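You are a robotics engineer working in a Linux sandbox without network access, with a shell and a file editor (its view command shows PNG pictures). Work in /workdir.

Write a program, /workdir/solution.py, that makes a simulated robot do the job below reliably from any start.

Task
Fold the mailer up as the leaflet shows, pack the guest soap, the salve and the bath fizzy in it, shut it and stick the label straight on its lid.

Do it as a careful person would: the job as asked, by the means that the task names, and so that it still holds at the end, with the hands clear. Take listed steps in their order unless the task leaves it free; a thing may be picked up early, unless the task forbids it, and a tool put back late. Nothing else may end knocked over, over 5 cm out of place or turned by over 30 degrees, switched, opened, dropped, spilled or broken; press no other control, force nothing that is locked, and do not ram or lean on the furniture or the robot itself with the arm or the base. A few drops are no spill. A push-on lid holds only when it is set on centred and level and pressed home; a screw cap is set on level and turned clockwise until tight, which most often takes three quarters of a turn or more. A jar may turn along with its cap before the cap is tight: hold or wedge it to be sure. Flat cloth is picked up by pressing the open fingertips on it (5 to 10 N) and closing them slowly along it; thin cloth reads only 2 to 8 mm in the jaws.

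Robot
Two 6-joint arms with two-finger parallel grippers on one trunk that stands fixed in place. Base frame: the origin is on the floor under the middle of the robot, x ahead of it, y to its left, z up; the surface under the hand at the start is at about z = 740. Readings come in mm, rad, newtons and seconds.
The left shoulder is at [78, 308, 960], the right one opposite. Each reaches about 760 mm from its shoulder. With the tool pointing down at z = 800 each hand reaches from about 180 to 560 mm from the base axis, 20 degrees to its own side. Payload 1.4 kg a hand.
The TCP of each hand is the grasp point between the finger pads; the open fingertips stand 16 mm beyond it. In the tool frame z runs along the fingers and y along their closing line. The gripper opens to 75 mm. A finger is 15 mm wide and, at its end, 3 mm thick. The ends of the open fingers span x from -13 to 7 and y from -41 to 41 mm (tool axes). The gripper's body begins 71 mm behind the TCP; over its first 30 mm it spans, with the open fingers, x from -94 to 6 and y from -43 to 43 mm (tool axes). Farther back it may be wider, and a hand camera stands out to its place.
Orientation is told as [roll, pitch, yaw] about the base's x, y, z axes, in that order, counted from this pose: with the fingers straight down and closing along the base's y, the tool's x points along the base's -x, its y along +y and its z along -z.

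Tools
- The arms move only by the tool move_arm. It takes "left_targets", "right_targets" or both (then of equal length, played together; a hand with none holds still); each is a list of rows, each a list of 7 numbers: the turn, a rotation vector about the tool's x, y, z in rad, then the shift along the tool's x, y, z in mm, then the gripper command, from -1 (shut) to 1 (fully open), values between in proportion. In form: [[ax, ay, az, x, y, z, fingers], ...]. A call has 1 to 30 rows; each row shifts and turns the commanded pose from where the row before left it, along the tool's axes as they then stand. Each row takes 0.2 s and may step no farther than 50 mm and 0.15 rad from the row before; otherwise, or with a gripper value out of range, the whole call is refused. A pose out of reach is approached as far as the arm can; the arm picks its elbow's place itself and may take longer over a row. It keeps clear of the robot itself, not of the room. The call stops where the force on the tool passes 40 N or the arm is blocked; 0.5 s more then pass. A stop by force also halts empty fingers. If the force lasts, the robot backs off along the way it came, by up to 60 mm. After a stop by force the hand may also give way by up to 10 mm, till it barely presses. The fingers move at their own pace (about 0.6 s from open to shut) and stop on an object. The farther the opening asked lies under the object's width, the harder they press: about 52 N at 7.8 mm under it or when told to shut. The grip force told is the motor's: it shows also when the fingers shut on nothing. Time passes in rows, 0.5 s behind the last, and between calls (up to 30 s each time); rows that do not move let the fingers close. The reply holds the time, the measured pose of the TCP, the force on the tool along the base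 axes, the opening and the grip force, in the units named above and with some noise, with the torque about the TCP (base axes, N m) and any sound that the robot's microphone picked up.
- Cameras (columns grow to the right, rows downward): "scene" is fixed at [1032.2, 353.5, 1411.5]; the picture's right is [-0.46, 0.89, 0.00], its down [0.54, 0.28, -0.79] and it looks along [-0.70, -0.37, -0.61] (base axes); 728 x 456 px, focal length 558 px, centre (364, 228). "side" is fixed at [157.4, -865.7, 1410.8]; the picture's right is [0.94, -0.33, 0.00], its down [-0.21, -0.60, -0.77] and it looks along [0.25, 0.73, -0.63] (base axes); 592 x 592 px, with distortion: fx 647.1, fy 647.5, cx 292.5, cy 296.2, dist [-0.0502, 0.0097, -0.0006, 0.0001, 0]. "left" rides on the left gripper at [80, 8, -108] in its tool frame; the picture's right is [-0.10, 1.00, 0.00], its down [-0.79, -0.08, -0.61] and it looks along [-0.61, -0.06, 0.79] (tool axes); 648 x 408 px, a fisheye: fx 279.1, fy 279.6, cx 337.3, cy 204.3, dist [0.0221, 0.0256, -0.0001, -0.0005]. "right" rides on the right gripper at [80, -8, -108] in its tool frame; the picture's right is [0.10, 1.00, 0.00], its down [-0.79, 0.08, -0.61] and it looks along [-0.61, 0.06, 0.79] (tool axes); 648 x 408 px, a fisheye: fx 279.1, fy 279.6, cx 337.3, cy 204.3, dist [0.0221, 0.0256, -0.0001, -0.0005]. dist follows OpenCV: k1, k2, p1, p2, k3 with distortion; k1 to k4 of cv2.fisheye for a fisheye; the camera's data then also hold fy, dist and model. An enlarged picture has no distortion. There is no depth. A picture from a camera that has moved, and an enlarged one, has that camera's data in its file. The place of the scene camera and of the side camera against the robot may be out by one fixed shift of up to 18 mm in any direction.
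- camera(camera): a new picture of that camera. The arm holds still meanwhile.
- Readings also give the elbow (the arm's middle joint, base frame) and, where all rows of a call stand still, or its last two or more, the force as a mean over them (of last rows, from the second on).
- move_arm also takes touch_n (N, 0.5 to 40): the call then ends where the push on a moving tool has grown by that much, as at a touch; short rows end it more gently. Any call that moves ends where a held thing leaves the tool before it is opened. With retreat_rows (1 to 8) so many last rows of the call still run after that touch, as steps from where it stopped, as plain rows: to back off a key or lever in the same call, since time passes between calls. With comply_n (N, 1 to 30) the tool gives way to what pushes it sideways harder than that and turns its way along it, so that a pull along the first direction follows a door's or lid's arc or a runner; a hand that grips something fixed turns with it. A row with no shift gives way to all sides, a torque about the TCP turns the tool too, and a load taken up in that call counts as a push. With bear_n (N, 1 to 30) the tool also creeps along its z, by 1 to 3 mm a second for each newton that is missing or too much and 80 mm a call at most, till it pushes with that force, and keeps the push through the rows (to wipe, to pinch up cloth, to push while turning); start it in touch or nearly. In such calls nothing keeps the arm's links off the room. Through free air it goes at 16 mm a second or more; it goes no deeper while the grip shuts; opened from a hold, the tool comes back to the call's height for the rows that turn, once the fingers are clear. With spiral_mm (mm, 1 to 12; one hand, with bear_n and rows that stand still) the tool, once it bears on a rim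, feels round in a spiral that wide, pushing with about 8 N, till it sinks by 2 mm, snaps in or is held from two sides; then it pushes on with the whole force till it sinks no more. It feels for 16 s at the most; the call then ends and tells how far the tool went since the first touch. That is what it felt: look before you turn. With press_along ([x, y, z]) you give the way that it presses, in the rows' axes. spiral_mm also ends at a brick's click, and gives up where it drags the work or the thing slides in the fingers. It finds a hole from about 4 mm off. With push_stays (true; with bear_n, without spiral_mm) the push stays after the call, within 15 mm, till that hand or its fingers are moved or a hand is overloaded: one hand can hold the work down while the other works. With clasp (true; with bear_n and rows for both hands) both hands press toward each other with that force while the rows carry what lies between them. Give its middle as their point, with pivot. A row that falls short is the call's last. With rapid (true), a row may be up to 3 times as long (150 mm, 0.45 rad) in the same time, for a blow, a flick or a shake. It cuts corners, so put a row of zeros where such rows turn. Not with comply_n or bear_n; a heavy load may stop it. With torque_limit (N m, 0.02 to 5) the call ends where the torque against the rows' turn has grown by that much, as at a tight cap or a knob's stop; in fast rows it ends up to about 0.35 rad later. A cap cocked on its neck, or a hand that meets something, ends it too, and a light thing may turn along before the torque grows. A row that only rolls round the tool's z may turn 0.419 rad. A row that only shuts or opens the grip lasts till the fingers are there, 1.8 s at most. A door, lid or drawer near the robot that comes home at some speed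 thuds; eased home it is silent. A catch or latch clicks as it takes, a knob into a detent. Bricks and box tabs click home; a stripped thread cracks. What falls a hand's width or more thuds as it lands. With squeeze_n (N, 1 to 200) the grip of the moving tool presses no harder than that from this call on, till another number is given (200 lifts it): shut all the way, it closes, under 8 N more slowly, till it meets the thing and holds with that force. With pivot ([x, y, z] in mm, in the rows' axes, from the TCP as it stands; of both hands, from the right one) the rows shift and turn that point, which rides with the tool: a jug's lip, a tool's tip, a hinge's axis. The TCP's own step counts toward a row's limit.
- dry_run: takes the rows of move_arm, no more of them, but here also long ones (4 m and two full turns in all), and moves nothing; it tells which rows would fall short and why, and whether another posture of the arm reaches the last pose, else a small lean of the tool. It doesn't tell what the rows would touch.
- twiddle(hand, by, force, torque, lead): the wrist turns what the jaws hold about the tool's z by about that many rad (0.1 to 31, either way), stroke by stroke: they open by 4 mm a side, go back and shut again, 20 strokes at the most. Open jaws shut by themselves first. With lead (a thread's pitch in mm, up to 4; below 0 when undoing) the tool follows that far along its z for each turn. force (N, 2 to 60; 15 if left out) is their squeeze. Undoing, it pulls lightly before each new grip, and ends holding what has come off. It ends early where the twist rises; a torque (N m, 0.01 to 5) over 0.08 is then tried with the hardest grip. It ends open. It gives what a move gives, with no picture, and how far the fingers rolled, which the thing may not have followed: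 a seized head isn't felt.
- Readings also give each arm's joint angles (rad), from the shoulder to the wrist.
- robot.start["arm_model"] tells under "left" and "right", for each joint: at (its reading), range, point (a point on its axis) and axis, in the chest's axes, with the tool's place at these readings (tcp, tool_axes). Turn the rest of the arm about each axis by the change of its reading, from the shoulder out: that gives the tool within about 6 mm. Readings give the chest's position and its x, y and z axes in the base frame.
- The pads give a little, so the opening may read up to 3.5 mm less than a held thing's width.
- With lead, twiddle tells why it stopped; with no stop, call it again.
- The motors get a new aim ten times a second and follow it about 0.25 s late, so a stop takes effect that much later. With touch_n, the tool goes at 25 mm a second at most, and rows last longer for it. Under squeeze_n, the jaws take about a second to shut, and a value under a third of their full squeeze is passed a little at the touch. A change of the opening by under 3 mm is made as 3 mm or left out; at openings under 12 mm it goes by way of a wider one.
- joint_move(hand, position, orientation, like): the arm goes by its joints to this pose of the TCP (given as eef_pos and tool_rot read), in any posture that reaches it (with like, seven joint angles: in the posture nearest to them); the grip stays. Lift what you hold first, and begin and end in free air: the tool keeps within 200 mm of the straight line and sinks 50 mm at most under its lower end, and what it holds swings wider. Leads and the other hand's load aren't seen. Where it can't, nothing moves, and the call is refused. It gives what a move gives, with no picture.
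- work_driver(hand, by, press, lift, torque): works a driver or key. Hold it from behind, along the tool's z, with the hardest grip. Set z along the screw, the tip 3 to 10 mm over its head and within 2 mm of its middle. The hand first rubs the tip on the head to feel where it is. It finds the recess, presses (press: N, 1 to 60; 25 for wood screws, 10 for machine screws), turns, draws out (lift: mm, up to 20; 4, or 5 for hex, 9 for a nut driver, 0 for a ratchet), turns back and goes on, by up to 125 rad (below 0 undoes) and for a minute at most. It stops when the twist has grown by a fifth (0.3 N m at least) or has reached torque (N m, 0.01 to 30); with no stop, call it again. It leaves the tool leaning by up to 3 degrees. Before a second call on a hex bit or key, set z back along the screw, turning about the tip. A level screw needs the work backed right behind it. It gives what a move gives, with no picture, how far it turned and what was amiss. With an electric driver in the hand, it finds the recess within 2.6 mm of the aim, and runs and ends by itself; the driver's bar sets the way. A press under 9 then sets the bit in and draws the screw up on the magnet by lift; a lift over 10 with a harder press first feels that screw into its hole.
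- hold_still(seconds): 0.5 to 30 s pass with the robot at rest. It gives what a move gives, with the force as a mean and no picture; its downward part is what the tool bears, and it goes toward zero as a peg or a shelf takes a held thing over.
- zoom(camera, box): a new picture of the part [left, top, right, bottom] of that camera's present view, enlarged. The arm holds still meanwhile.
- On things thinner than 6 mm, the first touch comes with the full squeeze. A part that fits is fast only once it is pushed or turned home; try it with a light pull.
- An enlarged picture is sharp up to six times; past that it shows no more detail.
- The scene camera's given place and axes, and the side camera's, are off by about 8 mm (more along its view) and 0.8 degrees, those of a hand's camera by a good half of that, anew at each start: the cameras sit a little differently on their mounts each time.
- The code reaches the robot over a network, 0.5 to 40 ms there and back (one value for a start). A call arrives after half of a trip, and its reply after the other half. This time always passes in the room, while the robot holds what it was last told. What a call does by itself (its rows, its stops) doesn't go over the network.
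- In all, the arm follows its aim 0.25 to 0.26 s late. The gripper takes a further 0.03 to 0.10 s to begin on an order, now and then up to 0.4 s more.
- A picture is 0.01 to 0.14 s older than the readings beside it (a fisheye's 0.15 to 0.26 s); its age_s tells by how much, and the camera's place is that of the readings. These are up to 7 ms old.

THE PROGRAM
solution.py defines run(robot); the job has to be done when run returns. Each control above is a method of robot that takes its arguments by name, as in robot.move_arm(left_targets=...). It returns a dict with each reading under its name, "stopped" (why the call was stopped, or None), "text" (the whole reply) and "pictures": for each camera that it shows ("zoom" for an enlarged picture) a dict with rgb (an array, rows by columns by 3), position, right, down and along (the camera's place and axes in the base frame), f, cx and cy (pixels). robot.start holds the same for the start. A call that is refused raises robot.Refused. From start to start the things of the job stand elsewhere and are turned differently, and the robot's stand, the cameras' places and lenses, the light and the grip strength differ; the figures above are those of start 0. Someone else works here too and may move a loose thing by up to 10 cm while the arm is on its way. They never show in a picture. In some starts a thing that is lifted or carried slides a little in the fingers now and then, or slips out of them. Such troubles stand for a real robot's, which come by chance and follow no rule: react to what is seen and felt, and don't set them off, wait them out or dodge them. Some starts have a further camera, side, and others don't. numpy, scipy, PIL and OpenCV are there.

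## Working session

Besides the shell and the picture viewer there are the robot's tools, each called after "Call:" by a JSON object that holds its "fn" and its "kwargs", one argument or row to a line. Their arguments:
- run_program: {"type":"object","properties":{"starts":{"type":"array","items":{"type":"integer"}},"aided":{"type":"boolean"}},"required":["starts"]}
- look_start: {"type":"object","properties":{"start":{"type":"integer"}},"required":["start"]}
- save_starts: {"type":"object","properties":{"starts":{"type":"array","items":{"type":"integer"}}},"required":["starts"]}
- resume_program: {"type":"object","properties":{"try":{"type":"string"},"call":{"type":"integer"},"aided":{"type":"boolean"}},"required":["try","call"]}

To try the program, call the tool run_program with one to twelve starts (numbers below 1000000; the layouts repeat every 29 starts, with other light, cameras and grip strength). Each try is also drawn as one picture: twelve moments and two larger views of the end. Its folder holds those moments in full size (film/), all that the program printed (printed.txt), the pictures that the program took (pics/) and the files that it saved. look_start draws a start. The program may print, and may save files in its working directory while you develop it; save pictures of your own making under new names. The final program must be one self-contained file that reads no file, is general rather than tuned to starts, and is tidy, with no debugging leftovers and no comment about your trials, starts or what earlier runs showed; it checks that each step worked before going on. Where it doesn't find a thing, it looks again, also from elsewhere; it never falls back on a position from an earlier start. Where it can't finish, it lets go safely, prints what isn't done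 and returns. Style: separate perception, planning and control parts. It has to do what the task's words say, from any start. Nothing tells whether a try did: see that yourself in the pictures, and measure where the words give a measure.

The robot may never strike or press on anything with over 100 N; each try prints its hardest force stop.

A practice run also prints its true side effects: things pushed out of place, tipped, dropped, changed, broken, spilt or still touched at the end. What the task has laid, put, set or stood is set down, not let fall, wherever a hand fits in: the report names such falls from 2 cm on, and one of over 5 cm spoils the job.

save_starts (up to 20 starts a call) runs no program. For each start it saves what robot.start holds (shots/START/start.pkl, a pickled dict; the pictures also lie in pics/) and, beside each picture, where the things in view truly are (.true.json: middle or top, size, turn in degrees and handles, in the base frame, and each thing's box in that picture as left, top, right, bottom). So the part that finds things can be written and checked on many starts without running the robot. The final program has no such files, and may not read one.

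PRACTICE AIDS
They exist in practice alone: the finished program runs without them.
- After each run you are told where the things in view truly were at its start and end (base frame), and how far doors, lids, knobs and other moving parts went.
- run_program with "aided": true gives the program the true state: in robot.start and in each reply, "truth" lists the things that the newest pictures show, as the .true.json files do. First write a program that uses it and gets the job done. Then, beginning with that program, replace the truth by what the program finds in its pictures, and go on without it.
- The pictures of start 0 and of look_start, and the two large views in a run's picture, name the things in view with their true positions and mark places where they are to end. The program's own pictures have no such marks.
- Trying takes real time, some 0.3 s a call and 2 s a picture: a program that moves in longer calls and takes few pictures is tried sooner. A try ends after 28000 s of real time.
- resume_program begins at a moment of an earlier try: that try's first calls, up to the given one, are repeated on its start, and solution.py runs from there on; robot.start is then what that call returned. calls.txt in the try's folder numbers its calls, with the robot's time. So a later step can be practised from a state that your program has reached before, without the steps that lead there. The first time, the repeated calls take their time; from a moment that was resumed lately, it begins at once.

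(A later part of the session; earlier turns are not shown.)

```bash
cd /workdir && for d in runs/085_start{1,2,4,8,17} runs/087_start{12,14,15,16}; do echo -- $d $(sed -n '/= fold_left_side/,$p' $d/log.txt | grep -a -m1 'observe raise_side' | grep -ao 'front=.*back=[0-9()]*'); sed -n '/= lock_sides/,/= pack/p' $d/log.txt | grep -a 'seat_side [LR]\|heard\|let_go\|latch_side [LR].*,[56][0-9])' | sed 's/^#[0-9]* t[0-9]* //; s/| off.*//; s/_side//; s/ *!!\[[0-9]*\] heard://; s/(-\?[0-9]*,-\?[0-9]*,/(/g; s/ g[0-9.]* |//' | head -16 | tr '\n' ';' | cut -c1-520; echo; done
```

```text
-- runs/085_start1 front=88(88) back=87(88)
seat L(24) F(3)  ;seat L(23) F(12) li=106 lt=75 ; click, click;seat L(21) F(17) li=100 lt=80 ;seat L(17) F(18)  ;let_go L(95) F(-3)  ;latch L(69) F(3)  ;latch L(54) F(28) lt=86 li=93 ;seat R(22) F(3)  ;seat R(21) F(11)  ;seat R(21) F(18)  ;seat R(19) F(25)  ;let_go R(99) F(-3) ri=97 ;latch R(66) F(2)  ;latch R(55) F(26) rt=87 ri=92 ;let_go L(108) F(-2)  ;

-- runs/085_start2 front=89(87) back=83(84)
seat L(25) F(2)  ;seat L(22) F(7) ri=108 rt=72 ;seat L(20) F(15) li=107 lt=73 ;seat L(15) F(19)  ;let_go L(88) F(-2)  ;latch L(68) F(2)  ; click, click;latch L(51) F(29) lt=80 li=99 ;seat R(24) F(8) ri=107 rt=74 ;seat R(23) F(14) ri=104 rt=77 ; click, click;seat R(21) F(16) ri=100 rt=80 ;seat R(20) F(21)  ;let_go R(102) F(-4) front=88 ;latch R(67) F(2)  ;latch R(56) F(27) rt=95 ri=86 ;

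-- runs/085_start4 front=83(83) back=86(84)
seat L(26) F(2)  ;seat L(25) F(9)  ;seat L(22) F(15) li=103 lt=77 ;seat L(18) F(17)  ;let_go L(95) F(-2)  ; click, click;latch L(56) F(25) lt=81 li=98 ;seat R(23) F(3)  ;seat R(22) F(6)  ; click, click;seat R(21) F(18) ri=100 rt=80 ;seat R(20) F(13)  ;let_go R(101) F(-4) front=89 ;latch R(67) F(3)  ;latch R(54) F(28) rt=90 ri=90 ;let_go L(111) F(-3)  ;

-- runs/085_start8 front=87(87) back=83(84)
seat L(23) F(1) li=109 ;seat L(20) F(8) ri=108 ;seat L(19) F(16)  ;seat L(17) F(21) li=106 lt=75 ;let_go L(96) F(-3)  ;latch L(65) F(2)  ; click, click;latch L(55) F(27) lt=80 li=99 ;seat R(24) F(1)  ;seat R(23) F(11)  ;seat R(22) F(16) ri=100 rt=80 ; click, click;seat R(20) F(22)  ;let_go R(97) F(-4) front=88 ri=99 ;latch R(69) F(4)  ;latch R(55) F(27) rt=87 ri=93 ;

-- runs/085_start17 front=86(85) back=84(83)
seat L(23) F(2) lt=71 ;seat L(22) F(10) li=109 ;seat L(20) F(16)  ;seat L(16) F(21) li=104 lt=76 ;let_go L(93) F(-3)  ;

-- runs/087_start12 front=84(84) back=83(84)
seat L(23) F(1)  ;seat L(20) F(6)  ;seat L(19) F(15)  ;seat L(15) F(17)  ;let_go L(80) F(-3) li=65 lfe=82 lt=42 lo=51 lbe=81 ;seat L(30) F(14) lt=57 li=121 ;seat L(25) F(16) lt=59 ;seat L(20) F(16) li=119 ;seat L(15) F(15)  ;let_go L(80) F(-3) li=80 lfe=82 lt=27 lo=56 ;seat L(31) F(17) lfe=90 lt=55 li=122 lbe=90 ;seat L(26) F(16) li=120 lt=58 ;seat L(21) F(15) lt=60 ;seat L(15) F(16)  ;let_go L(79) F(-3) li=83 lfe=82 lt=26 lo=56 ;

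-- runs/087_start14 front=87(88) back=82(86)
seat L(23) F(2)  ;seat L(21) F(9)  ;seat L(19) F(16) lt=70 ;seat L(15) F(16) li=109 ;let_go L(80) F(-5)  ;latch L(53) F(27) lt=73 li=106 ;seat R(26) F(2)  ;seat R(25) F(11)  ;seat R(25) F(14)  ;seat R(22) F(17) ri=106 ;let_go R(92) F(-4)  ; click, click;latch R(58) F(24) rt=80 ri=99 ;let_go L(98) F(-4) li=90 lt=56 lo=86 ;

-- runs/087_start15 front=86(85) back=84(84)
seat L(24) F(1)  ;seat L(21) F(7)  ;seat L(19) F(13)  ;seat L(14) F(18)  ;let_go L(78) F(-3) li=109 ;latch L(69) F(2)  ;latch L(53) F(27) lt=77 li=102 ; click, click;seat R(24) F(9)  ;seat R(23) F(16) ri=108 rt=72 ;seat R(21) F(14) ri=103 rt=77 ;seat R(18) F(15)  ;let_go R(90) F(-3) front=85 ; click, click;latch R(58) F(22) rt=80 ri=99 ;let_go L(99) F(-3)  ;

-- runs/087_start16 front=93(86) back=83(84)
seat L(23) F(2)  ;seat L(20) F(4)  ;seat L(19) F(13) li=109 ;seat L(17) F(14)  ;let_go L(84) F(-3)  ;latch L(67) F(2)  ;latch L(55) F(24) lt=76 li=103 ; click, click;seat R(24) F(-0)  ;seat R(23) F(8)  ; click, click;seat R(21) F(15) ri=100 rt=80 ;seat R(19) F(18)  ;let_go R(88) F(-3) front=89 ;latch R(57) F(23)  ;let_go L(99) F(-3)  ;
```

```bash
cd /workdir && grep -a -A22 '= raise_walls' runs/087_start10/log.txt | cut -c1-130 | tail -17; grep -a -A20 '= raise_walls' runs/087_start19/log.txt | grep -a 'plan_\|pinned' | cut -c1-130; cat > tmp/r6.py <<'E'
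from r3 import *
for s in (10,19):
    job=ck(f'runs/087_start{s}/ck_raise_walls.pkl'); room,box=job.room,job.box
    goal=job.better_place('walls','ears'); flat,bent,slack,leant=plan_heave(room,'right',box,goal); heave=swing_lid(flat,bent)
    lift,_=lift_flap(); scoop=scoop_flap()+[holding_flap(*flat,14),holding_flap(*flat)]; P=[]
    for spots,stroke,folds in (([(x, 172) for x in (30, 50, 70)],lift+scoop,[]),([(10,-20)],heave,[{'back':bent[0]}])):
        ob=np.vstack([mailer_balls(box,f) for f in ({},*folds)]+[other_arm_balls('right',box@st.pose,st.opening) for st in stroke])
        pin=plan_pin(room,'left',box,spots,ob[ob[:,2]>TABLE_Z+5]); P.append(pin[0]); p=pin[1].pose
        print(s,p[:3,3],'head',round(np.degrees(np.arctan2(p[1,0],p[0,0]))),'up',-p[:3,2],G(box,pin[:2],heave[:1]+heave[-1:]),why(room,'left',box@for_hand('left',pin)[1].pose))
    a,b=[box@x.pose for x in for_hand('left',P)]; R=other_arm_balls('right',box@heave[0].pose,2)
    way=room.route('left',a,b,0,np.vstack([R,mailer_balls(box,{})]))
    for w in way: print('   ',apply(inverse(box),w[:3,3]),G(box,for_hand('left',[pin[0].but(pose=inverse(box)@w)]),heave[:1]),np.degrees(joint_angles('left',w)).round())
    print(np.degrees(joint_angles('right',box@heave[0].pose)))
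E
./py tmp/r6.py
```

```text
===== raise_walls call 109
    plan_place walls 290,-67,-83 (-38) -> 376,-49,-89 (13) 2.7s
    plan_heave ['0,65,12', '94,32,12', '54,33,12', '29,45,12'] 0.6s
#111 t142 pinned L(-33,166,-0) F(-3,3,19) g0.0 |  | off 0,-0,0 z1 tilt0
#117   observe take_flap right 290,-66,-83 moved -0,0,-0    0.6s
#118 t149 take_flap R(113,170,1) F(8,2,9) g40.6 |  | off 0,-0,0 z1 tilt0
#119 t154 take_flap R(104,171,30) F(7,9,0) g40.6 | rf=34 | off 0,-0,0 z1 tilt0
#120 t157 held L(-33,166,-0) F(-6,-2,18) g0.0 R(104,171,30) F(7,9,0) g40.6 |  | off 0,-0,0 z1 tilt0
#121 t162 take_flap R(97,172,21) F(1,-8,4) g2.2 | rf=65 | off 0,-0,0 z1 tilt0
#122 t164 pinned L(-31,172,71) F(-0,1,-3) g0.0 |  | off 0,-0,0 z1 tilt0
   !![124] left hand out of reach, approached as far as the arm can: row 3 (row 3: the arm would meet the other arm; short by 13.0
   !![126] left hand out of reach, approached as far as the arm can: row 1 (row 1: the arm would meet the other arm; short by 25.0
FAILED raise_walls an arm was held up (out of reach)
#126 t168 at L(-6,65,72) F(2,1,0) g0.0 R(96,173,21) F(1,-4,3) g2.2 |  | off 0,-0,0 z1 tilt0
    plan_place walls 276,-48,-80 (-47) -> 387,-91,-101 (25) 4.0s
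    plan_heave ['0,57,8', '90,32,8', '51,25,8', '26,45,8'] 0.7s
#138 t173 pinned L(-30,169,-2) F(-6,-1,16) g0.0 |  | off -0,0,-0 z1 tilt0
#149 t194 pinned L(-30,172,71) F(-2,-1,-3) g0.0 |  | off 3,0,1 z1 tilt0
10 [ 30.  172.   10.7] head 0 up [ 0.3 -0.   1. ] 70(17,10) 129(6,11) 51(5,10) 113(6,11) 57reach
10 [ 10.  -20.   10.2] head 1 up [ 0.1 -0.1  1. ] 47(25,26) 49(25,6) 64(25,26) 35(25,6) 52trun10
    [-16.4 133.1  75. ] 70(5,10) [ 43.  52.  63.  54.  82. -39.]
    [-7.7 93.8 75.2] 61(25,29) [ 48.  48.  70.  51.  85. -34.]
    [-3.8 54.7 75.1] 52(25,26) [ 54.  44.  77.  48.  88. -29.]
    [-4.6 16.5 74.8] 37(25,26) [ 59.  41.  83.  46.  92. -24.]
    [-10.  -20.   74.2] 47(25,26) [ 64.  37.  90.  43.  95. -19.]
[11.2 78.4 31.6 81.4 64.7 -1.2]
19 [ 30. 172.   9.] head -90 up [-0. -0.  1.] 99(25,27) 147(0,11) 83(6,6) 126(0,11) 36reach
19 [ 10.  -20.    9.9] head 15 up [ 0.1 -0.   1. ] 66(25,26) 53(5,21) 95(25,26) 40(25,24) 40trun6
    [-24.3 158.4  74.2] 87(6,8) [36. 62. 46. 72. 90. 38.]
    [-15.3 131.2  76. ] 68(6,10) [39. 58. 53. 68. 90. 28.]
    [ -9.2 104.3  77.2] 65(6,10) [43. 54. 60. 64. 89. 18.]
    [-5.5 78.1 77.7] 63(25,29) [47. 50. 67. 60. 89.  8.]
    [-4.  52.6 77.6] 66(25,29) [51. 46. 74. 56. 89. -2.]
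    [-4.4 27.8 76.8] 61(25,26) [ 55.  42.  81.  52.  88. -12.]
    [-6.5  3.6 75.6] 57(25,26) [ 59.  38.  88.  48.  88. -22.]
    [-10.  -20.   73.9] 66(25,26) [ 63.  34.  95.  44.  88. -32.]
[12.  70.  50.4 67.7 57.  -2.5]
```

View /workdir/runs/087_start10/p01_fail.png

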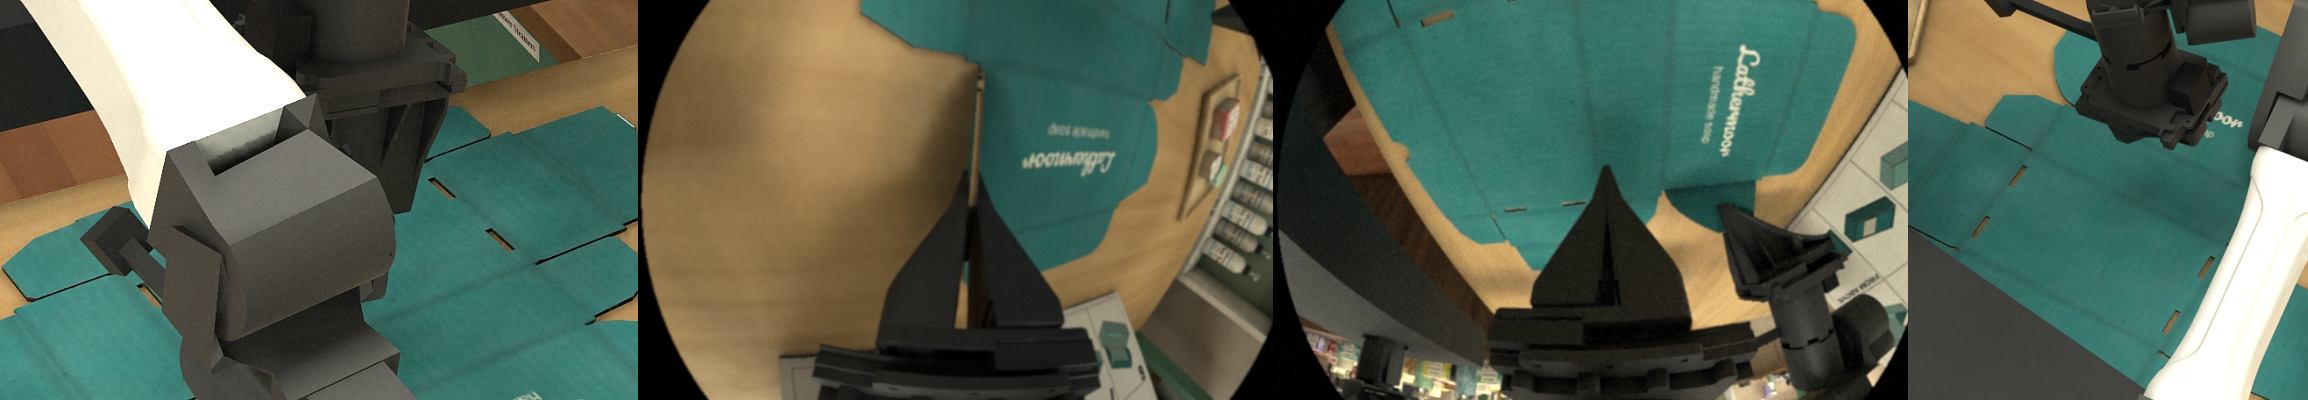

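```bash
cd /workdir && sed -n 1,9p exp/e51.py; cat > exp/e52.py <<'E'
def dry(job,paths):
    T={}
    for h,rows in paths.items():
        tc=[t@pose(-TIP_FROM_TCP) for t in [job.rig.command[h]]+rows]; S=[inverse(a)@b for a,b in zip(tc,tc[1:])]
        T[h+'_targets']=[[*rotation_vector(s[:3,:3]).tolist(),*s[:3,3].tolist(),-1.0] for s in S]
    return job.rig.robot.dry_run(**T)['text']
def run(robot):
    job=begin(robot); job.room.blocks.pop('unexplored'); job.rest(); rng=np.random.default_rng(1); out=[]; B=on_table(285,-60,-85)
    R=[holding_flap(0,65,12),holding_flap(0,55,8),holding_flap(45,45,8),holding_flap(86,32,8),bracing_flap(0),Waypoint((195,0,3),-60,(12,8))]
    for k in range(110):
        r=B@R[k%6].pose; y=rng.uniform(-30,190); z=rng.uniform(5,90); hd=rng.uniform(-90,25); ln=rng.uniform(0,25),rng.uniform(-20,5)
        Ls=[B@for_hand('left',[Waypoint((x,y,z),hd,ln)])[0].pose for x in np.r_[110,110,np.linspace(50,-139,28)]]
        if min(joint_margin('left',t) for t in Ls[:20:5])<0.1: continue
        try: out.append((r,Ls,dry(job,{'left':Ls,'right':[r]*30})))
        except robot.Refused: pass
    pickle.dump(out,open('dry.pkl','wb')); say(len(out))
E
python build.py exp/e52.py
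```

```text
def dry(job,paths):
    rig=job.rig; T={}
    for h,tips in paths.items():
        tcps=[t@pose(-TIP_FROM_TCP) for t in [rig.command[h]]+[rig.models[h].read_pose(t) for t,_ in tips]]
        T[f'{h}_targets']=[[*rotation_vector((inverse(a)@b)[:3,:3]).tolist(),*(inverse(a)@b)[:3,3].tolist(),float(2*o/75-1)] for a,b,(_,o) in zip(tcps,tcps[1:],tips)]
    return rig.robot.dry_run(**T)['text']
def run(robot):
    job=begin(robot); out=[]; rng=np.random.default_rng(1)
    W=roll_wing()+squeeze_wing()
```

Call:
{"fn": "run_program", "kwargs": {
  "starts": [10],
  "aided": true
}}

```text
start 10: the program ran to its end; ended at 2 s after 95 calls; force stops 0; side effects: none; picture: runs/088_start10/film.png
truly, at the start (base frame, mm): mailer middle [268.0, -75.0, 741.0], turned -61.0 degrees; guest soap middle [346.0, 281.0, 757.0], turned 123.0 degrees; mailer inside top [271.0, -73.0, 743.0], turned -61.0 degrees; salve middle [423.0, 288.0, 756.0], turned 115.0 degrees; bath fizzy middle [430.0, 369.0, 756.0], turned -60.0 degrees; label middle [373.0, -353.0, 815.0], turned -110.0 degrees; mailer right outer wall middle [329.0, -187.0, 741.0], turned to -0.0 degrees (shut 90.0, open 0.0); mailer back wall middle [343.0, -34.0, 741.0], turned to -0.0 degrees (shut 90.0, open 0.0); mailer right back ear middle [399.0, -139.0, 741.0], turned to 0.0 degrees (shut 90.0, open 0.0); mailer right wall top middle [345.0, -215.0, 741.0], turned to 0.0 degrees (shut 90.0, open 0.0); mailer left back ear middle [284.0, 70.0, 741.0], turned to 0.0 degrees (shut 90.0, open 0.0); mailer left lid wing middle [365.0, 102.0, 741.0], turned to 0.0 degrees (shut 90.0, open 0.0); mailer front wall middle [193.0, -116.0, 741.0], turned to 0.0 degrees (shut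 90.0, open 0.0); mailer right front ear middle [252.0, -221.0, 741.0], turned to -0.0 degrees (shut 90.0, open 0.0); mailer right inner wall middle [360.0, -243.0, 741.0], turned to 0.0 degrees (shut 90.0, open 0.0); mailer left inner wall middle [175.0, 93.0, 741.0], turned to 0.0 degrees (shut 90.0, open 0.0)
truly, at the end (base frame, mm): mailer middle [268.0, -75.0, 741.0], turned -61.0 degrees; guest soap middle [346.0, 281.0, 757.0], turned 123.0 degrees; mailer inside top [271.0, -73.0, 743.0], turned -61.0 degrees; salve middle [423.0, 288.0, 756.0], turned 115.0 degrees; bath fizzy middle [430.0, 369.0, 756.0], turned -60.0 degrees; label middle [373.0, -353.0, 815.0], turned -110.0 degrees; label feeder middle [409.0, -366.0, 777.0], turned -110.0 degrees; gift order tray middle [393.0, 309.0, 747.0], turned 120.0 degrees; mailer right front ear middle [252.0, -221.0, 741.0], turned to -0.0 degrees (shut 90.0, open 0.0); mailer right inner wall middle [360.0, -243.0, 741.0], turned to 0.0 degrees (shut 90.0, open 0.0); mailer right wall top middle [345.0, -215.0, 741.0], turned to 0.0 degrees (shut 90.0, open 0.0); mailer right outer wall middle [329.0, -187.0, 741.0], turned to -0.0 degrees (shut 90.0, open 0.0); mailer right back ear middle [399.0, -139.0, 741.0], turned to 0.0 degrees (shut 90.0, open 0.0); mailer front wall middle [193.0, -116.0, 741.0], turned to 0.0 degrees (shut 90.0, open 0.0); mailer left lid wing middle [365.0, 102.0, 741.0], turned to 0.0 degrees (shut 90.0, open 0.0); mailer left back ear middle [284.0, 70.0, 741.0], turned to 0.0 degrees (shut 90.0, open 0.0)
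truly, parts that move: mailer right outer wall turns from 90 (shut) to 0 (open) degrees: -0 at the start, -0 to -0 on the way, -0 at the end; mailer back wall turns from 90 (shut) to 0 (open) degrees: -0 at the start, -0 to -0 on the way, -0 at the end; mailer right back ear turns from 90 (shut) to 0 (open) degrees: 0 at the start, 0 to 0 on the way, 0 at the end; mailer right wall top turns from 90 (shut) to 0 (open) degrees: 0 at the start, 0 to 0 on the way, 0 at the end; mailer left back ear turns from 90 (shut) to 0 (open) degrees: 0 at the start, 0 to 0 on the way, 0 at the end; mailer left lid wing turns from 90 (shut) to 0 (open) degrees: 0 at the start, 0 to 0 on the way, 0 at the end; mailer front wall turns from 90 (shut) to 0 (open) degrees: 0 at the start, 0 to 0 on the way, 0 at the end; mailer right front ear turns from 90 (shut) to 0 (open) degrees: -0 at the start, -0 to -0 on the way, -0 at the end
```

```bash
cd /workdir && cat > tmp/r7.py <<'E'
from vw import *
D=pickle.load(open('runs/088_start10/dry.pkl','rb'))
for r,Ls,t in D:
    m=re.search(r'\(row (\d+): the arm would meet the other arm',t)
    if not m: continue
    f=int(m.group(1)); l=Ls[f-1]; X=[arm_balls(h,joint_angles(h,p),0.0) for h,p in zip(HANDS,(l,r))]
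    g=cdist(X[0][:,:3],X[1][:,:3])-X[0][:,3:]-X[1][:,3]; i,j=np.unravel_index(g.argmin(),g.shape)
    J=arm_chain(joint_angles('right',r))[1]; seg=lambda a,b:(cdist(X[0][:,:3],np.linspace(a,b,30))-X[0][:,3:]).min()
    print(f'{f}:{g.min():.0f}({i},{j}) u{seg(J[1],J[2]):.0f} f{seg(J[2],J[3]):.0f}',end=' | ')
E
./py tmp/r7.py
```

```text
27:18(25,30) u91 f45 | 21:28(25,26) u73 f60 | 23:-5(3,12) u237 f164 | 20:-8(2,10) u212 f51 | 28:-10(5,0) u76 f29 | 24:-1(25,28) u151 f31 | 29:11(27,26) u56 f46 | 26:7(25,27) u146 f53 | 27:2(25,28) u129 f30 | 18:-8(5,23) u285 f128 | 26:4(25,27) u162 f46 | 15:27(25,30) u90 f48 | 27:2(25,27) u193 f48 | 25:10(27,26) u54 f44 | 24:-1(25,27) u222 f45 | 25:-14(5,8) u206 f50 | 17:-10(5,12) u234 f164 | 16:3(25,27) u155 f38 | 28:-9(8,6) u224 f54 | 25:36(25,30) u90 f62 | 20:-22(8,12) u231 f160 | 21:-15(24,0) u130 f31 | 20:15(25,26) u60 f60 | 28:0(25,27) u165 f43 | 27:-1(5,25) u213 f48 | 25:17(25,26) u60 f61 | 20:-14(24,12) u278 f126 | 26:11(25,26) u56 f54 | 17:21(25,26) u42 f66 | 27:-4(6,0) u202 f63 | 18:18(25,26) u63 f55 | 23:37(25,30) u93 f65 | 20:-5(5,10) u205 f56 | 27:12(25,27) u110 f39 | 15:17(25,26) u59 f62 | 24:-6(6,10) u192 f49 | 21:21(25,26) u65 f34 | 21:2(24,6) u190 f49 | 26:-15(3,21) u238 f160 | 27:16(25,26) u60 f36 | 18:3(25,27) u190 f49 | 25:7(24,0) u87 f47 | 18:22(25,26) u67 f56 | 16:1(17,11) u228 f152 | 26:-19(6,0) u100 f16 | 28:-18(5,22) u214 f56 | 21:-1(5,0) u57 f42 | 25:-9(2,6) u197 f49 | 23:18(25,26) u63 f61 | 19:23(25,26) u58 f65 | 27:-15(6,2) u292 f124 | 17:-4(17,10) u207 f51 | 24:-13(17,8) u143 f48 | 19:13(5,0) u70 f43 | 18:32(25,30) u91 f53 | 22:2(5,0) u51 f38 | 17:37(25,30) u91 f54 | 
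```

```bash
cd /workdir && cat > tmp/r7.py <<'E'
from vw import *
D=pickle.load(open('runs/088_start10/dry.pkl','rb')); S=[]
for r,Ls,t in D:
    m=re.search(r'\(row (\d+): the arm would meet the other arm',t)
    if m: S.append((Ls[int(m.group(1))-1],r))
n=len(S)
for s,p,hd,ln,fl in ((10,(6,58,75),0,(12,-5),(0,65,12)),(19,(5,20,77),-10,(7,0),(0,57,8))):
    job=ck(f'runs/087_start{s}/ck_raise_walls.pkl'); M=job.rig.models; print(job.room.misread)
    S.append((M['left'].read_pose(job.box@for_hand('left',[Waypoint(p,hd,ln)])[0].pose),M['right'].read_pose(job.box@holding_flap(*fl).pose)))
C=[[(h,joint_angles(h,p),arm_chain(joint_angles(h,p))) for h,p in zip(HANDS,s)] for s in S]
C=[[(h,arm_balls(h,a,0.0)[:25],c) for h,a,c in x] for x in C]
def balls(h,hb,c,x):
    tip,J,A=c; d=rotation(FOREARM_BEND*A[2])@unit(J[2]-J[3])
    P=np.vstack([J[4]-x[0]*A[4],J[2],J[3]+np.outer((0,60,120,180,235),d),J[2]+70*unit(J[1]-J[2])])
    return np.vstack([hb,np.c_[P*(1,SIDE[h],1),x[1:]]])
def gaps(x): return np.array([gap_between(*(balls(*a,x) for a in c)) for c in C])
x0=np.array([58,38,55,46,36,36,45,55,40.])
f=least_squares(lambda x:np.r_[gaps(x)[:n]+7,(x-x0)/4],x0,loss='soft_l1',f_scale=5); print(f.x); print(np.sort(gaps(f.x)[:n]).round(),gaps(f.x)[n:])
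E
./py tmp/r7.py
```

```text
{'left': array([-2.2, -1.6,  3.8]), 'right': array([ 3.1, -0.1, -0.3])}
{'left': array([-19.1, -19.2,  16.2]), 'right': array([4.4, 3.7, 1.4])}
[62.1 43.4 62.  46.9 34.3 36.  65.6 55.  39.6]
[-22. -20. -19. -19. -18. -15. -15. -15. -14. -14. -13. -13. -12. -12. -11. -10. -10. -10. -10. -10.  -9.  -9.  -9.  -9.  -9.  -9.  -9.  -9.  -8.  -8.  -8.  -8.  -8.
  -7.  -7.  -7.  -7.  -7.  -7.  -6.  -6.  -6.  -5.  -5.  -4.  -4.  -3.  -3.  -3.  -2.  -2.  -1.  -1.  -1.   1.   3.   3.] [22.4 15.2]
```

```bash
cd /workdir && cat > tmp/e.py <<'E'
from rep import *
rep('src/42_room.py','joints[4] - 58 * axes[4]','joints[4] - 61 * axes[4]','38, 45, 46, 36, 36, 36]','42, 72, 46, 36, 42, 76]',
'''def other_arm_balls(hand, tip, opening):
    """Balls round an arm as the other one has to see it: the robot keeps its arms well apart."""
    return arm_balls(hand, joint_angles(hand, tip), opening) + (0, 0, 0, 10)


''','',
'''   # the robot keeps off its body by its readings''','''   # the robot keeps clear of itself by its readings''',
'''    def free(self, hand, balls):''','''    def in_the_way(self, hand, tip, opening):
        """Balls round an arm that the other one has to keep off, both in truth and by the readings."""
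        balls = arm_balls(hand, joint_angles(hand, tip), opening) + (0, 0, 0, 4)
        return np.vstack([balls, balls + (*(self.misread[hand] - self.misread[OTHER[hand]]), 0)])

    def free(self, hand, balls):''')
rep('src/55_worker.py','other_arm_balls(','self.room.in_the_way(')
rep('src/45_folds.py','[arm_balls(hand, joint_angles(hand, tip), 0.0) for tip in tips[1:3]]','[room.in_the_way(hand, tip, 0.0) for tip in tips[1:3]]','min(35, *map(gap_between','min(20, *map(gap_between')
E
./py tmp/e.py; grep -n other_arm_balls src/*.py; cat > tmp/r8.py <<'E'
from vw import *
def mg(B,l,r):
    best=None
    for i,a in enumerate(l):
      for j,b in enumerate(r):
        X=[arm_balls(h,joint_angles(h,B@for_hand(h,[s])[0].pose),s.opening) for h,s in zip(HANDS,(a,b))]
        g=cdist(X[0][:,:3],X[1][:,:3])-X[0][:,3:]-X[1][:,3]; c=(g.min(),i+j,*np.unravel_index(g.argmin(),g.shape)); best=c if best is None or c<best else best
    return '%3.0f#%d(%d,%d)'%best
def phases():
  F=lambda *a:sum(fold_ear(*a),[]); roll=roll_wing()+squeeze_wing(); E=[holding_ears()]; H=[holding_side()]
  return {'catch':(catch_front_wall()+[anchor_front_wall(62)],[holding_flap(47,25,8)]),'heave2':([anchor_front_wall(62)],swing_lid((56,24,30),(116,-7,30))),
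 'anch':([anchor_front_wall(104)],leave_flap((76,0,30))[1:]),'rfe':([holding_front(90)],F('front',88,142)),'rbe':([holding_front(90)],F('back',55,142)),'v':([holding_front(90)],stand_back_wall(55)),
 'lfe':(F('front',88,132),[bridging_ears(87)]),'lbe':(F('back',87,132),[bridging_ears(87)]),'takeE':(take_ears(),[bridging_ears(87)]),'Rraise':(E,raise_wing()),'Rroll':(E,roll),'Rhold':(E,take_side()),'Rpress':(E,pressing_side(0)),
 'Lraise':(raise_wing(),H),'Lroll':(roll,H),'Lhold':(take_side(),H),'Lpress':(pressing_side(0),H),'Rflap':(clamp_tuck()[-1:],F('lid',89,160)+square_flap(91)),'Lflap':(F('lid',89,160)+square_flap(91),clamp_tuck()[-1:]),
 'tuck':(square_flap(91)[-1:],[holding_tuck(0,t,35) for t in (0,40,80)]),'rollT':(square_flap(91)[-1:],roll_tuck()),'dab':(dab(30),placed(LABEL_SPOT,lay_label((30,0,0)))[-1:])}
if __name__=='__main__':
  for i,(k,(l,r)) in enumerate(phases().items()): print(f'{k:7s}',*[mg(on_table(*p),l,r) for p in ((362,-10,-90),(355,-150,-94))],end='\n' if i%2 else '  ||  ')
E
./py tmp/r8.py
```

```text
catch   198#0(25,26) 143#0(25,26)  ||  heave2  127#7(25,6) 126#7(25,6)
anch    146#0(25,21) 141#0(25,21)  ||  rfe      25#9(24,6)  25#9(24,6)
rbe     127#10(17,10) 127#10(17,10)  ||  v       121#6(5,0) 121#6(5,0)
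lfe      96#9(25,0)  88#9(25,0)  ||  lbe     138#10(11,18) 138#10(11,18)
takeE   102#1(25,0)  94#1(25,0)  ||  Rraise   32#6(25,25)  34#6(25,8)
Rroll     9#9(25,25)  19#9(25,25)  ||  Rhold    35#1(25,25)  47#1(25,25)
Rpress   23#0(25,6)  17#0(25,6)  ||  Lraise   19#6(25,25)  24#6(25,25)
Lroll     7#9(25,25)  20#9(25,25)  ||  Lhold    32#1(25,25)  43#1(25,25)
Lpress   21#2(25,25)  24#2(25,25)  ||  Rflap    74#18(6,6)  68#18(6,6)
Lflap    74#18(6,6)  74#18(6,6)  ||  tuck     38#2(25,5)  33#2(25,5)
rollT    25#4(6,24)  25#4(6,24)  ||  dab      24#1(0,5)  24#1(0,5)
```

```bash
cd /workdir && cat > tmp/e.py <<'E'
from rep import *
rep('src/45_folds.py','((74, 20, -5, 29), (80, 22, -2, 22),','((74, 20, -2, 29), (80, 22, -1, 22),')
E
./py tmp/e.py; ./lg.sh 087 6 place_blank | grep -av ',[78][0-9]) F\|,1[0-9]) F' | cut -c1-100 | head -14;  ./lg.sh 085 6 place_blank | grep -a 'observe\|plan' | cut -c1-80 | head -9; cat > tmp/r9.py <<'E'
from vw import *
job=ck('runs/087_start6/ck_place_blank.pkl'); room=job.room
for B in (plan_place(room,job.box,'flat','walls'),on_table(231,-88,-87)):
    print(place_of(B),room_for(room,'flat',B)[:2],*[why(room,h,B@s.pose) for h,S in STAGES['flat'][2].items() for s in for_hand(h,S) if room.margin(h,B@s.pose,s.opening)<22])
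goal=plan_place(room,job.box,'flat','walls'); g=step_towards(room,B,goal); print(place_of(g)); D=plan_drag(room,B,g)
for h in HANDS: print(D[h][2].pose[:3,3],D[h][-3].pose[:3,3],D[h][-3].force,-D[h][2].pose[:3,2],why(room,h,B@for_hand(h,D[h])[2].pose))
E
./py tmp/r9.py
```

```text
===== place_blank call 89
    plan_place flat 226,-67,-100 (-143) -> 251,-90,-82 (15) 1.9s
#97 place_blank L(-158,-41,2) F(-4,-2,3) g0.0 R(201,108,3) F(1,-4,3) g0.0 | off 18,21,15
#107   observe place_blank None 241,-88,-86 moved 18,19,15   
#110 place_blank L(-185,-5,2) F(-2,-1,2) g0.0 R(198,36,2) F(1,-3,2) g0.0 | off 2,2,1
#120   observe place_blank None 242,-89,-85 moved 1,1,1   
#123 place_blank L(-184,1,2) F(-3,-3,2) g0.0 R(197,35,2) F(0,-4,2) g0.0 | off 1,1,1
#136 place_blank L(-185,4,2) F(3,2,3) g0.0 R(198,36,2) F(0,-5,2) g0.0 
#146   observe place_blank None 239,-88,-85 moved -1,-2,0   
#149 place_blank L(-182,7,2) F(-3,-3,2) g0.0 R(196,41,2) F(0,-4,3) g0.0 
#159   observe place_blank None 231,-86,-87 moved -3,-7,-2   
#162 place_blank L(-181,9,2) F(-4,-3,3) g0.0 R(198,56,2) F(0,-3,2) g0.0 | off 1,2,1
#175 place_blank L(-180,11,2) F(-3,-3,1) g0.0 R(199,57,2) F(-1,-4,2) g0.0 | off 2,1,0
#188 place_blank L(-181,9,2) F(-4,-2,2) g0.0 R(198,57,2) F(0,3,-1) g0.0 | off 2,2,0
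    plan_place flat 226,-69,-100 (-189) -> 251,-90,-82 (15) 1.7s
#107   observe place_blank None 245,-89,-85 moved 17,22,15   
#120   observe place_blank None 246,-90,-83 moved 2,2,2    1.2s
#133   observe place_blank None 249,-91,-83 moved 1,3,1    1.1s
    plan_place walls 249,-91,-83 (-41) -> 374,-15,-90 (26) 2.5s
[243.6 -92.2 -81.8] [ 65.5 268.9] 17leaf11 13J3+
[231. -88. -87.] [ 69.8 243.7] 18feed9 -6J3+
[243.6 -92.2 -81.8]
[195.    0.    3.3] [188.4  -6.2   3.3] [-2.6 -2.4 -7. ] [-0.   0.1  1. ] 30trun10
[195.    0.    3.9] [199.5  34.6   3.9] [ 0.5  3.5 -7. ] [-0.   0.1  1. ] 25trun0
```

```bash
cd /workdir && cat > tmp/r9.py <<'E'
from vw import *
import importlib.util
for d in sorted(glob.glob('runs/087_*')):
    src=open(d+'/solution.py').read().split('\nSTATE=')[0]
    if 'O' not in globals(): O={}; exec(src,O)
    job=ck(d+'/ck_place_blank.pkl'); room=O['Room'](); room.__dict__.update(job.room.__dict__)
    T=open(d+'/log.txt').read().split('===== place_blank')[1].split('=====')[0]
    goal=on_table(*map(float,re.search(r'-> ([-\d,]+)',T).group(1).split(',')))
    P=[on_table(*map(float,m.split(','))) for m in re.findall(r'observe place_blank None ([-\d,]+)',T)]
    for a,b in list(zip(P,P[1:]))[:4]:
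        g=O['step_towards'](room,a,goal); D=O['plan_drag'](room,a,g); out=f'{d[14:]:2s}'
        for h in HANDS:
            p=D[h][2].pose; x=for_hand(h,D[h])[2].pose[:3,3]; w=(apply(inverse(a)@g,x)-x)[:2]*(SIDE[h],1); r=(apply(inverse(a)@b,x)-x)[:2]*(SIDE[h],1)
            out+=' | x%3.0f h%4.0f ln%3.0f,%3.0f want%4.0f,%4.0f got %.2f'%(p[0,3],np.degrees(np.arctan2(p[1,0],p[0,0])),*np.degrees(np.arcsin(-p[:2,2])),*w,r@w/(w@w))
        print(out)
E
./py tmp/r9.py
```

```text
10 | x140 h-122 ln -0, 24 want -15,  93 got 0.83 | x195 h   0 ln -0,  8 want -14, -43 got 1.11
11 | x195 h -30 ln -0,  8 want  17,  82 got 0.62 | x195 h-120 ln -0,  8 want -21,  28 got 0.70
11 | x195 h-120 ln -0,  8 want   2,  32 got 0.70 | x195 h-120 ln -0,  8 want  -2,  12 got 0.76
12 | x195 h-120 ln -0,  8 want -29, -29 got 1.03 | x195 h -60 ln -0,  8 want  27, -70 got 1.02
13 | x195 h -30 ln -0,  8 want -35,-131 got 1.08 | x120 h-120 ln -0,  8 want-107,  61 got 0.87
13 | x195 h-120 ln -0,  8 want  -3,  11 got 0.67 | x195 h-120 ln -0,  8 want   3,  18 got 0.78
14 | x195 h-120 ln -0,-10 want  -2, -93 got 0.88 | x195 h-120 ln -0,  8 want  -3, -32 got 0.46
14 | x195 h-120 ln -0,  8 want  26, -32 got 0.96 | x195 h-120 ln -0,  8 want -26, -46 got 0.63
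14 | x195 h-120 ln -0,  8 want   2,   3 got -0.00 | x195 h-120 ln -0,  8 want  -2, -17 got 0.00
14 | x195 h-120 ln -0,  8 want   2,   3 got 1.38 | x195 h-120 ln -0,  8 want  -2, -17 got 0.09
15 | x195 h -90 ln -0, 24 want  34,  88 got 0.92 | x195 h-120 ln -0,  8 want -51, -26 got 1.06
15 | x195 h   0 ln -0,  8 want  38,  69 got 0.74 | x195 h-120 ln -0,  8 want -49, -25 got 0.85
15 | x195 h-120 ln -0,  8 want   9,  19 got 0.89 | x195 h-120 ln -0,  8 want  -9,  -1 got 0.95
16 | x195 h-120 ln -0,  8 want -24, -43 got 0.74 | x195 h-120 ln -0,  8 want  22, -83 got 0.92
16 | x195 h-120 ln -0,  8 want -15, -27 got 0.79 | x195 h-120 ln -0,  8 want  15, -34 got 0.49
16 | x195 h-120 ln -0,  8 want  -4,  -5 got 0.56 | x195 h-120 ln -0,  8 want   4, -19 got 0.21
16 | x195 h-120 ln -0,  8 want  -3,  -1 got 0.16 | x195 h-120 ln -0,  8 want   3, -15 got 0.78
18 | x195 h -58 ln -0,-25 want -26, -96 got 0.87 | x195 h -30 ln -0,  8 want  17, -15 got 0.97
18 | x195 h-120 ln -0,-10 want -18,-100 got 0.86 | x195 h-120 ln -0,  8 want   8, -15 got 1.15
18 | x195 h-120 ln -0,  8 want  -3, -59 got 1.00 | x195 h-120 ln -0,  8 want  -1,  -4 got -0.42
19 | x195 h -30 ln-12,  8 want -47,-123 got 0.92 | x195 h -30 ln-12,  8 want -23, 101 got 0.78
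19 | x195 h-120 ln -0,  8 want  -6, -11 got 0.44 | x195 h-120 ln -0,  8 want   5,  23 got 0.71
19 | x195 h-120 ln -0,  8 want  -2,  -7 got 0.75 | x195 h-120 ln -0,  8 want   2,   7 got 1.29
6  | x195 h   0 ln -0,  8 want -28, -32 got 0.89 | x195 h -58 ln -0, 24 want   9,  89 got 0.74
6  | x195 h -30 ln -0,  8 want  -3,  -4 got 0.53 | x195 h -90 ln -0,  8 want   2,  23 got 0.19
6  | x195 h -30 ln -0,  8 want  -2,  -1 got 0.19 | x195 h -90 ln -0,  8 want   2,  19 got -0.05
6  | x195 h -30 ln -0,  8 want  -2,  -0 got -0.40 | x195 h -90 ln -0,  8 want   2,  20 got -0.10
7  | x195 h-120 ln -0,  8 want -27, -30 got 0.98 | x195 h-120 ln -0,  8 want  26, -57 got 1.00
9  | x195 h-120 ln -0,  8 want  18,  -9 got 0.80 | x195 h -30 ln-12,  8 want -34, 102 got 0.56
9  | x195 h-120 ln -0,  8 want   6,   2 got 0.49 | x195 h-120 ln -0,  8 want -10,  56 got 0.48
9  | x195 h-120 ln -0,  8 want   2,   2 got 0.08 | x195 h-120 ln -0,  8 want  -3,  29 got 0.43
9  | x195 h-120 ln -0,  8 want   1,   3 got 0.26 | x195 h-120 ln -0,  8 want  -1,  17 got 0.44
```

```bash
cd /workdir && ./lg.sh 087 15 stick_label | cut -c1-120 | head -16; ./lg.sh 087 16 pack | cut -c1-110 | tail -14; grep -a -B2 -A2 'leant on' runs/087_start11/log.txt | cut -c1-130; ./py tmp/lastviews.py 087_start16 4 4 400
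```

```text
===== stick_label call 548
    find_label {'label': '455,-494,-81'}
    find_label {'label': '457,-494,-82'}
    plan_label ((21.86445152686688), (36, -30, 0), (36, -30, 0))
    plan_label ((17.40930024208669), (30, -20, 0), (24, -20, 0))
    plan_label (22.0, (24, 0, 180), (42, 0, 180))
    fit label -1.5,-2.5,2.0,0.0
#561 peel_label R(445,18,159) F(0,0,-4) g0.1 | off -10,0,1
    find_label {}
    find_label {'label': '687,-412,-104'}
    plan_label ((21.593079282847924), (24, 10, 0), (42, 10, 0))
    plan_label ((21.593079282847924), (24, 10, 0), (36, 10, 0))
    plan_label (22.0, (24, 0, 180), (42, 0, 180))
    fit label -15.0,-14.0,26.0,0.0
    find_label {}
    find_label {'label': '693,-412,-100'}
#395 set_down L(-1,8,93) F(1,1,-4) g58.0 | lid=-1 | off -2,11,0
    fit salve 2.5,0.0,0.0,0.0
#410   observe set_down left 359,-39,-86 moved 0,-2,0  ERR 1.8,-13.0,0.6 trim 1,-5,-1
#411 set_down L(-55,7,17) F(0,-1,2) g46.8 | off -2,13,-1
#413 set_down L(-56,8,98) F(1,0,-4) g57.8 | off -2,13,-1
    fit bath fizzy 5.5,-4.5,0.0,0.0
   !![423] left hand out of reach, approached as far as the arm can: row 6 (row 6: the arm can't take that pos
#431   observe set_down left 359,-40,-85 moved 1,0,0  ERR 2.8,-13.2,0.9 
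#432 set_down L(53,7,16) F(3,2,1) g46.5 | off -3,13,-1
#434 set_down L(52,7,98) F(-1,0,-3) g57.5 | off -3,13,-1
===== fold_flaps call 436
    plan_place lid 359,-40,-85 (-8) -> 378,8,-90 (21) 2.2s
FAILED fold_flaps the mailer doesn't look as it should
#457 at L(-352,-43,222) F(1,-1,0) g0.0 R(98,-27,93) F(0,0,1) g30.0 | off -1,10,-1
===== fold_left_ears call 213
#219   observe fold_ears left 372,-51,-93 moved 0,-0,0 front=103(90)  trim 1,-3,0 0.6s
   !![220] the left forearm leant on something, up to 10 N
#220 t326 fold_ears L(-72,-17,23) F(-4,-3,2) g0.0 | lfe=140 rfe=100 rbe=92 | off 7,8,-4 z0 tilt0
#221 t331 held L(-72,-16,23) F(-4,-4,1) g0.0 R(70,-2,49) F(0,-2,12) g23.2 |  | off 7,7,-4 z0 tilt0
[(454, 'scene'), (455, 'right'), (456, 'left'), (457, 'side')]
```

View /workdir/tmp/m.png

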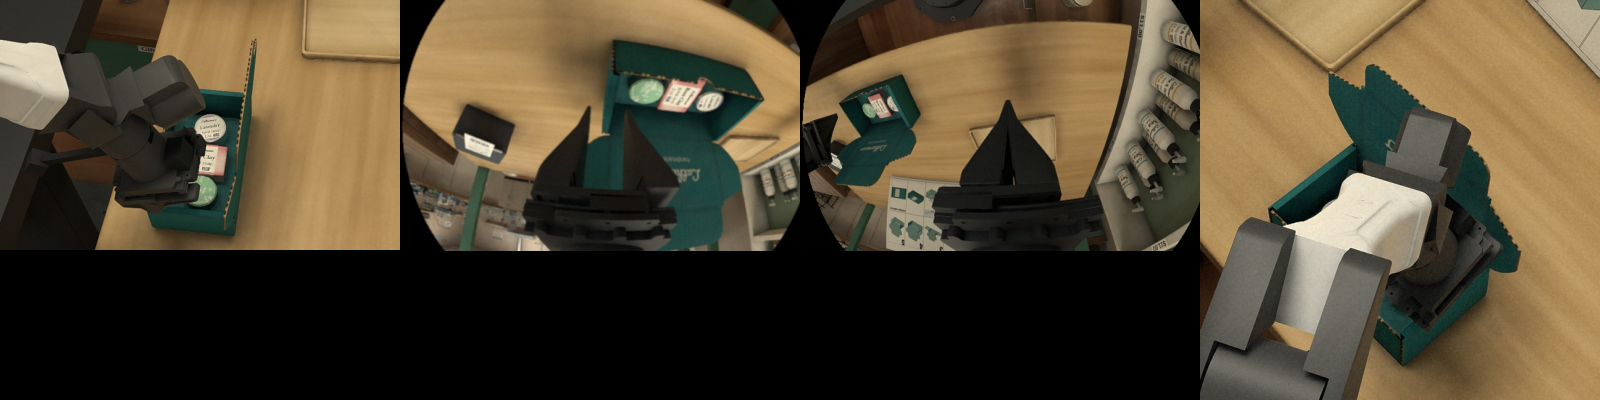

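```bash
cd /workdir && cat src/34_folded.py
```

```text
class BlankEdges:
    """Points along the edges of the blank's panels, and which of them a camera can see."""

    ORIGIN = np.array([-240, -130])

    def __init__(self):
        self.map = np.full((420, 480), -1, np.int16)
        loops = [(0, slot[::int(np.sign(slot[0].prod()))][::-1]) for slot in SLOTS]
        for index, panel in enumerate(PANELS.values()):
            cv2.fillPoly(self.map, [np.round(panel.outline - self.ORIGIN).astype(np.int32)], index)
            loops.append((index, panel.outline))
        rims = [rim(loop, 0, 6) for _, loop in loops]
        steps = np.vstack([np.roll(points, -1, 0) - points for points in rims])
        self.panel = np.repeat([index for index, _ in loops], [len(points) for points in rims])
        self.points, self.along = np.vstack(rims) + steps / 2, unit(steps)

    def seen_from(self, view, frames):
        """The panel, the place on the face that looks at the camera and the normal in the picture, for open edges."""
        eyes = np.array([apply(inverse(frame), view.pose[:3, 3]) for frame in frames])
        facing = unit(eyes[self.panel] - self.points - (0, 0, CARD / 2))[:, 2:]
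        points = self.points + (facing > 0) * (0, 0, CARD)
        here, further, outside = (carried(frames[self.panel], points + shift)
                                  for shift in (0, self.along, 2.5 * np.cross(self.along, (0, 0, 1))))
        pixels = view.pixels(here)
        seen = view.shows(pixels) & (np.abs(facing[:, 0]) > 0.1)
        for index, (frame, eye) in enumerate(zip(frames, eyes)):
            rays = apply(inverse(frame), outside) - eye
            share = (CARD / 2 - eye[2]) / (rays[:, 2] + 1e-9)
            cells = np.clip(np.round((eye + share[:, None] * rays)[:, :2] - self.ORIGIN), 0, (479, 419)).astype(int)
            seen &= (self.map[cells[:, 1], cells[:, 0]] != index) | (share < 0) | ((share - 1) * np.linalg.norm(rays, axis=1) > 8)
        normals = unit(view.pixels(further) - pixels)[:, ::-1] * (-1, 1) * np.sign(facing)
        return self.panel[seen], points[seen], normals[seen]


EDGES = BlankEdges()
CREASES = ["pitch", "roll", *list(PANELS)[1:]]
PANEL_RIMS = [rim(panel.outline, CARD / 2, 25) for panel in PANELS.values()]


def carried(frames, points):
    """Each point as its own frame carries it."""
    return np.einsum("nij,nj->ni", frames[:, :3, :3], points) + frames[:, :3, 3]


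class MailerFit:
    """Fits the mailer's place and creases to pictures, starting from what is expected.

    The unknowns, among them how far each camera is out, are counted in units of their likely size.
    """

    def __init__(self, views, box, angles, loose):
        self.cameras, self.views, self.box = list(views), list(views.values()), box
        self.expected = np.array([angles.get(name, 0.0) for name in CREASES])
        self.spread = np.r_[20, 20, 8, [20 if name in loose else 3 if name in PANELS else 0.4 for name in CREASES]]
        self.camera_spread = np.repeat([(1.5, 0.005) if name in HANDS else (0.6, 0) for name in views], 3, axis=1)
        self.x = np.zeros(self.spread.size + self.camera_spread.size)
        self.silhouette = Silhouette(self.views, ("teal", "wood"))

    def state(self, x):
        change = x[:self.spread.size] * self.spread
        return moved(self.box, *change[:3]), dict(zip(CREASES, self.expected + change[3:]))

    def frames(self, x):
        box, angles = self.state(x)
        return box @ np.array(list(panel_frames(angles).values()))

    def body(self, x):
        return [*map(apply, self.frames(x), PANEL_RIMS)]

    def cover(self, wide):
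        """Roughly: the mailer is laid over as much teal and as little wood as can be."""
        def merit(x):
            return self.silhouette.score(self.body(x @ free)) - (300 if wide else 1500) * np.abs(x).sum()

        free = np.eye(self.x.size)[np.flatnonzero(self.spread > 3)]
        starts = itertools.product((0, -3, 3) if wide else (0,), repeat=3)
        self.x = max((climb(merit, np.pad(start, (0, len(free) - 3)), np.full(len(free), 0.8), 3) for start in starts),
                     key=merit) @ free

    def fits(self):
        return self.silhouette.share(self.body(self.x)) > 0.88

    def slips(self, x):
        return x[self.spread.size:].reshape(-1, 6) * self.camera_spread

    def hand_error(self, hand, tip):
        """How far a hand's fingertips lie from where they were thought to be."""
        index = self.cameras.index(hand)
        slip = self.slips(self.x)[index]
        return slip[:3] + np.cross(slip[3:], (tip - self.views[index].pose)[:3, 3])

    def project(self, x, edges):
        frames = self.frames(x)
        for view, slip, (panels, points, *_) in zip(self.views, self.slips(x), edges):
            rays = (carried(frames[panels], points) - view.pose[:3, 3] - slip[:3]) @ rotation(slip[3:])
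            yield view.pixels(view.pose[:3, 3] + rays), np.linalg.norm(rays, axis=1) / view.focal[0]

    def sharpen(self):
        """Exactly: its edges are drawn to the nearest borders of teal that face the same way."""
        borders = [np.concatenate([teal_borders(view, 3), np.full((2, 1, 2), 1e4)], 1) for view in self.views]
        trees = [cKDTree(np.c_[points, 12 * normals]) for points, normals in borders]
        for tolerance in (5, 4, 3, 2, 2, 1.5, 1, 1):
            edges = [EDGES.seen_from(view, self.frames(self.x)) for view in self.views]
            targets, weights = [], []
            for (pixels, scale), (*_, normals), border, tree in zip(self.project(self.x, edges), edges, borders, trees):
                nearest, facing = border[:, tree.query(np.c_[pixels, 12 * normals])[1]]
                targets.append(nearest)
                weights.append(((facing * normals).sum(1) > 0.85)
                               / (1 + (np.linalg.norm(nearest - pixels, axis=1) * scale / (2 * tolerance)) ** 4))

            def misfit(x):
                return np.concatenate([((pixels - target) * edge[2]).sum(1) * scale * weight / tolerance ** 0.5
                                       for (pixels, scale), target, edge, weight in zip(self.project(x, edges), targets, edges, weights)] + [x])

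            now = misfit(self.x)
            slopes = np.array([misfit(self.x + step) - now for step in 0.01 * np.eye(self.x.size)]).T / 0.01
            self.x = self.x - np.linalg.lstsq(slopes, now, rcond=None)[0]
        self.support = [round(w.sum()) for w in weights]
        self.doubt = np.sqrt(np.diag(np.linalg.inv(slopes.T @ slopes)))[:self.spread.size] * self.spread
        self.debug = edges, weights
```

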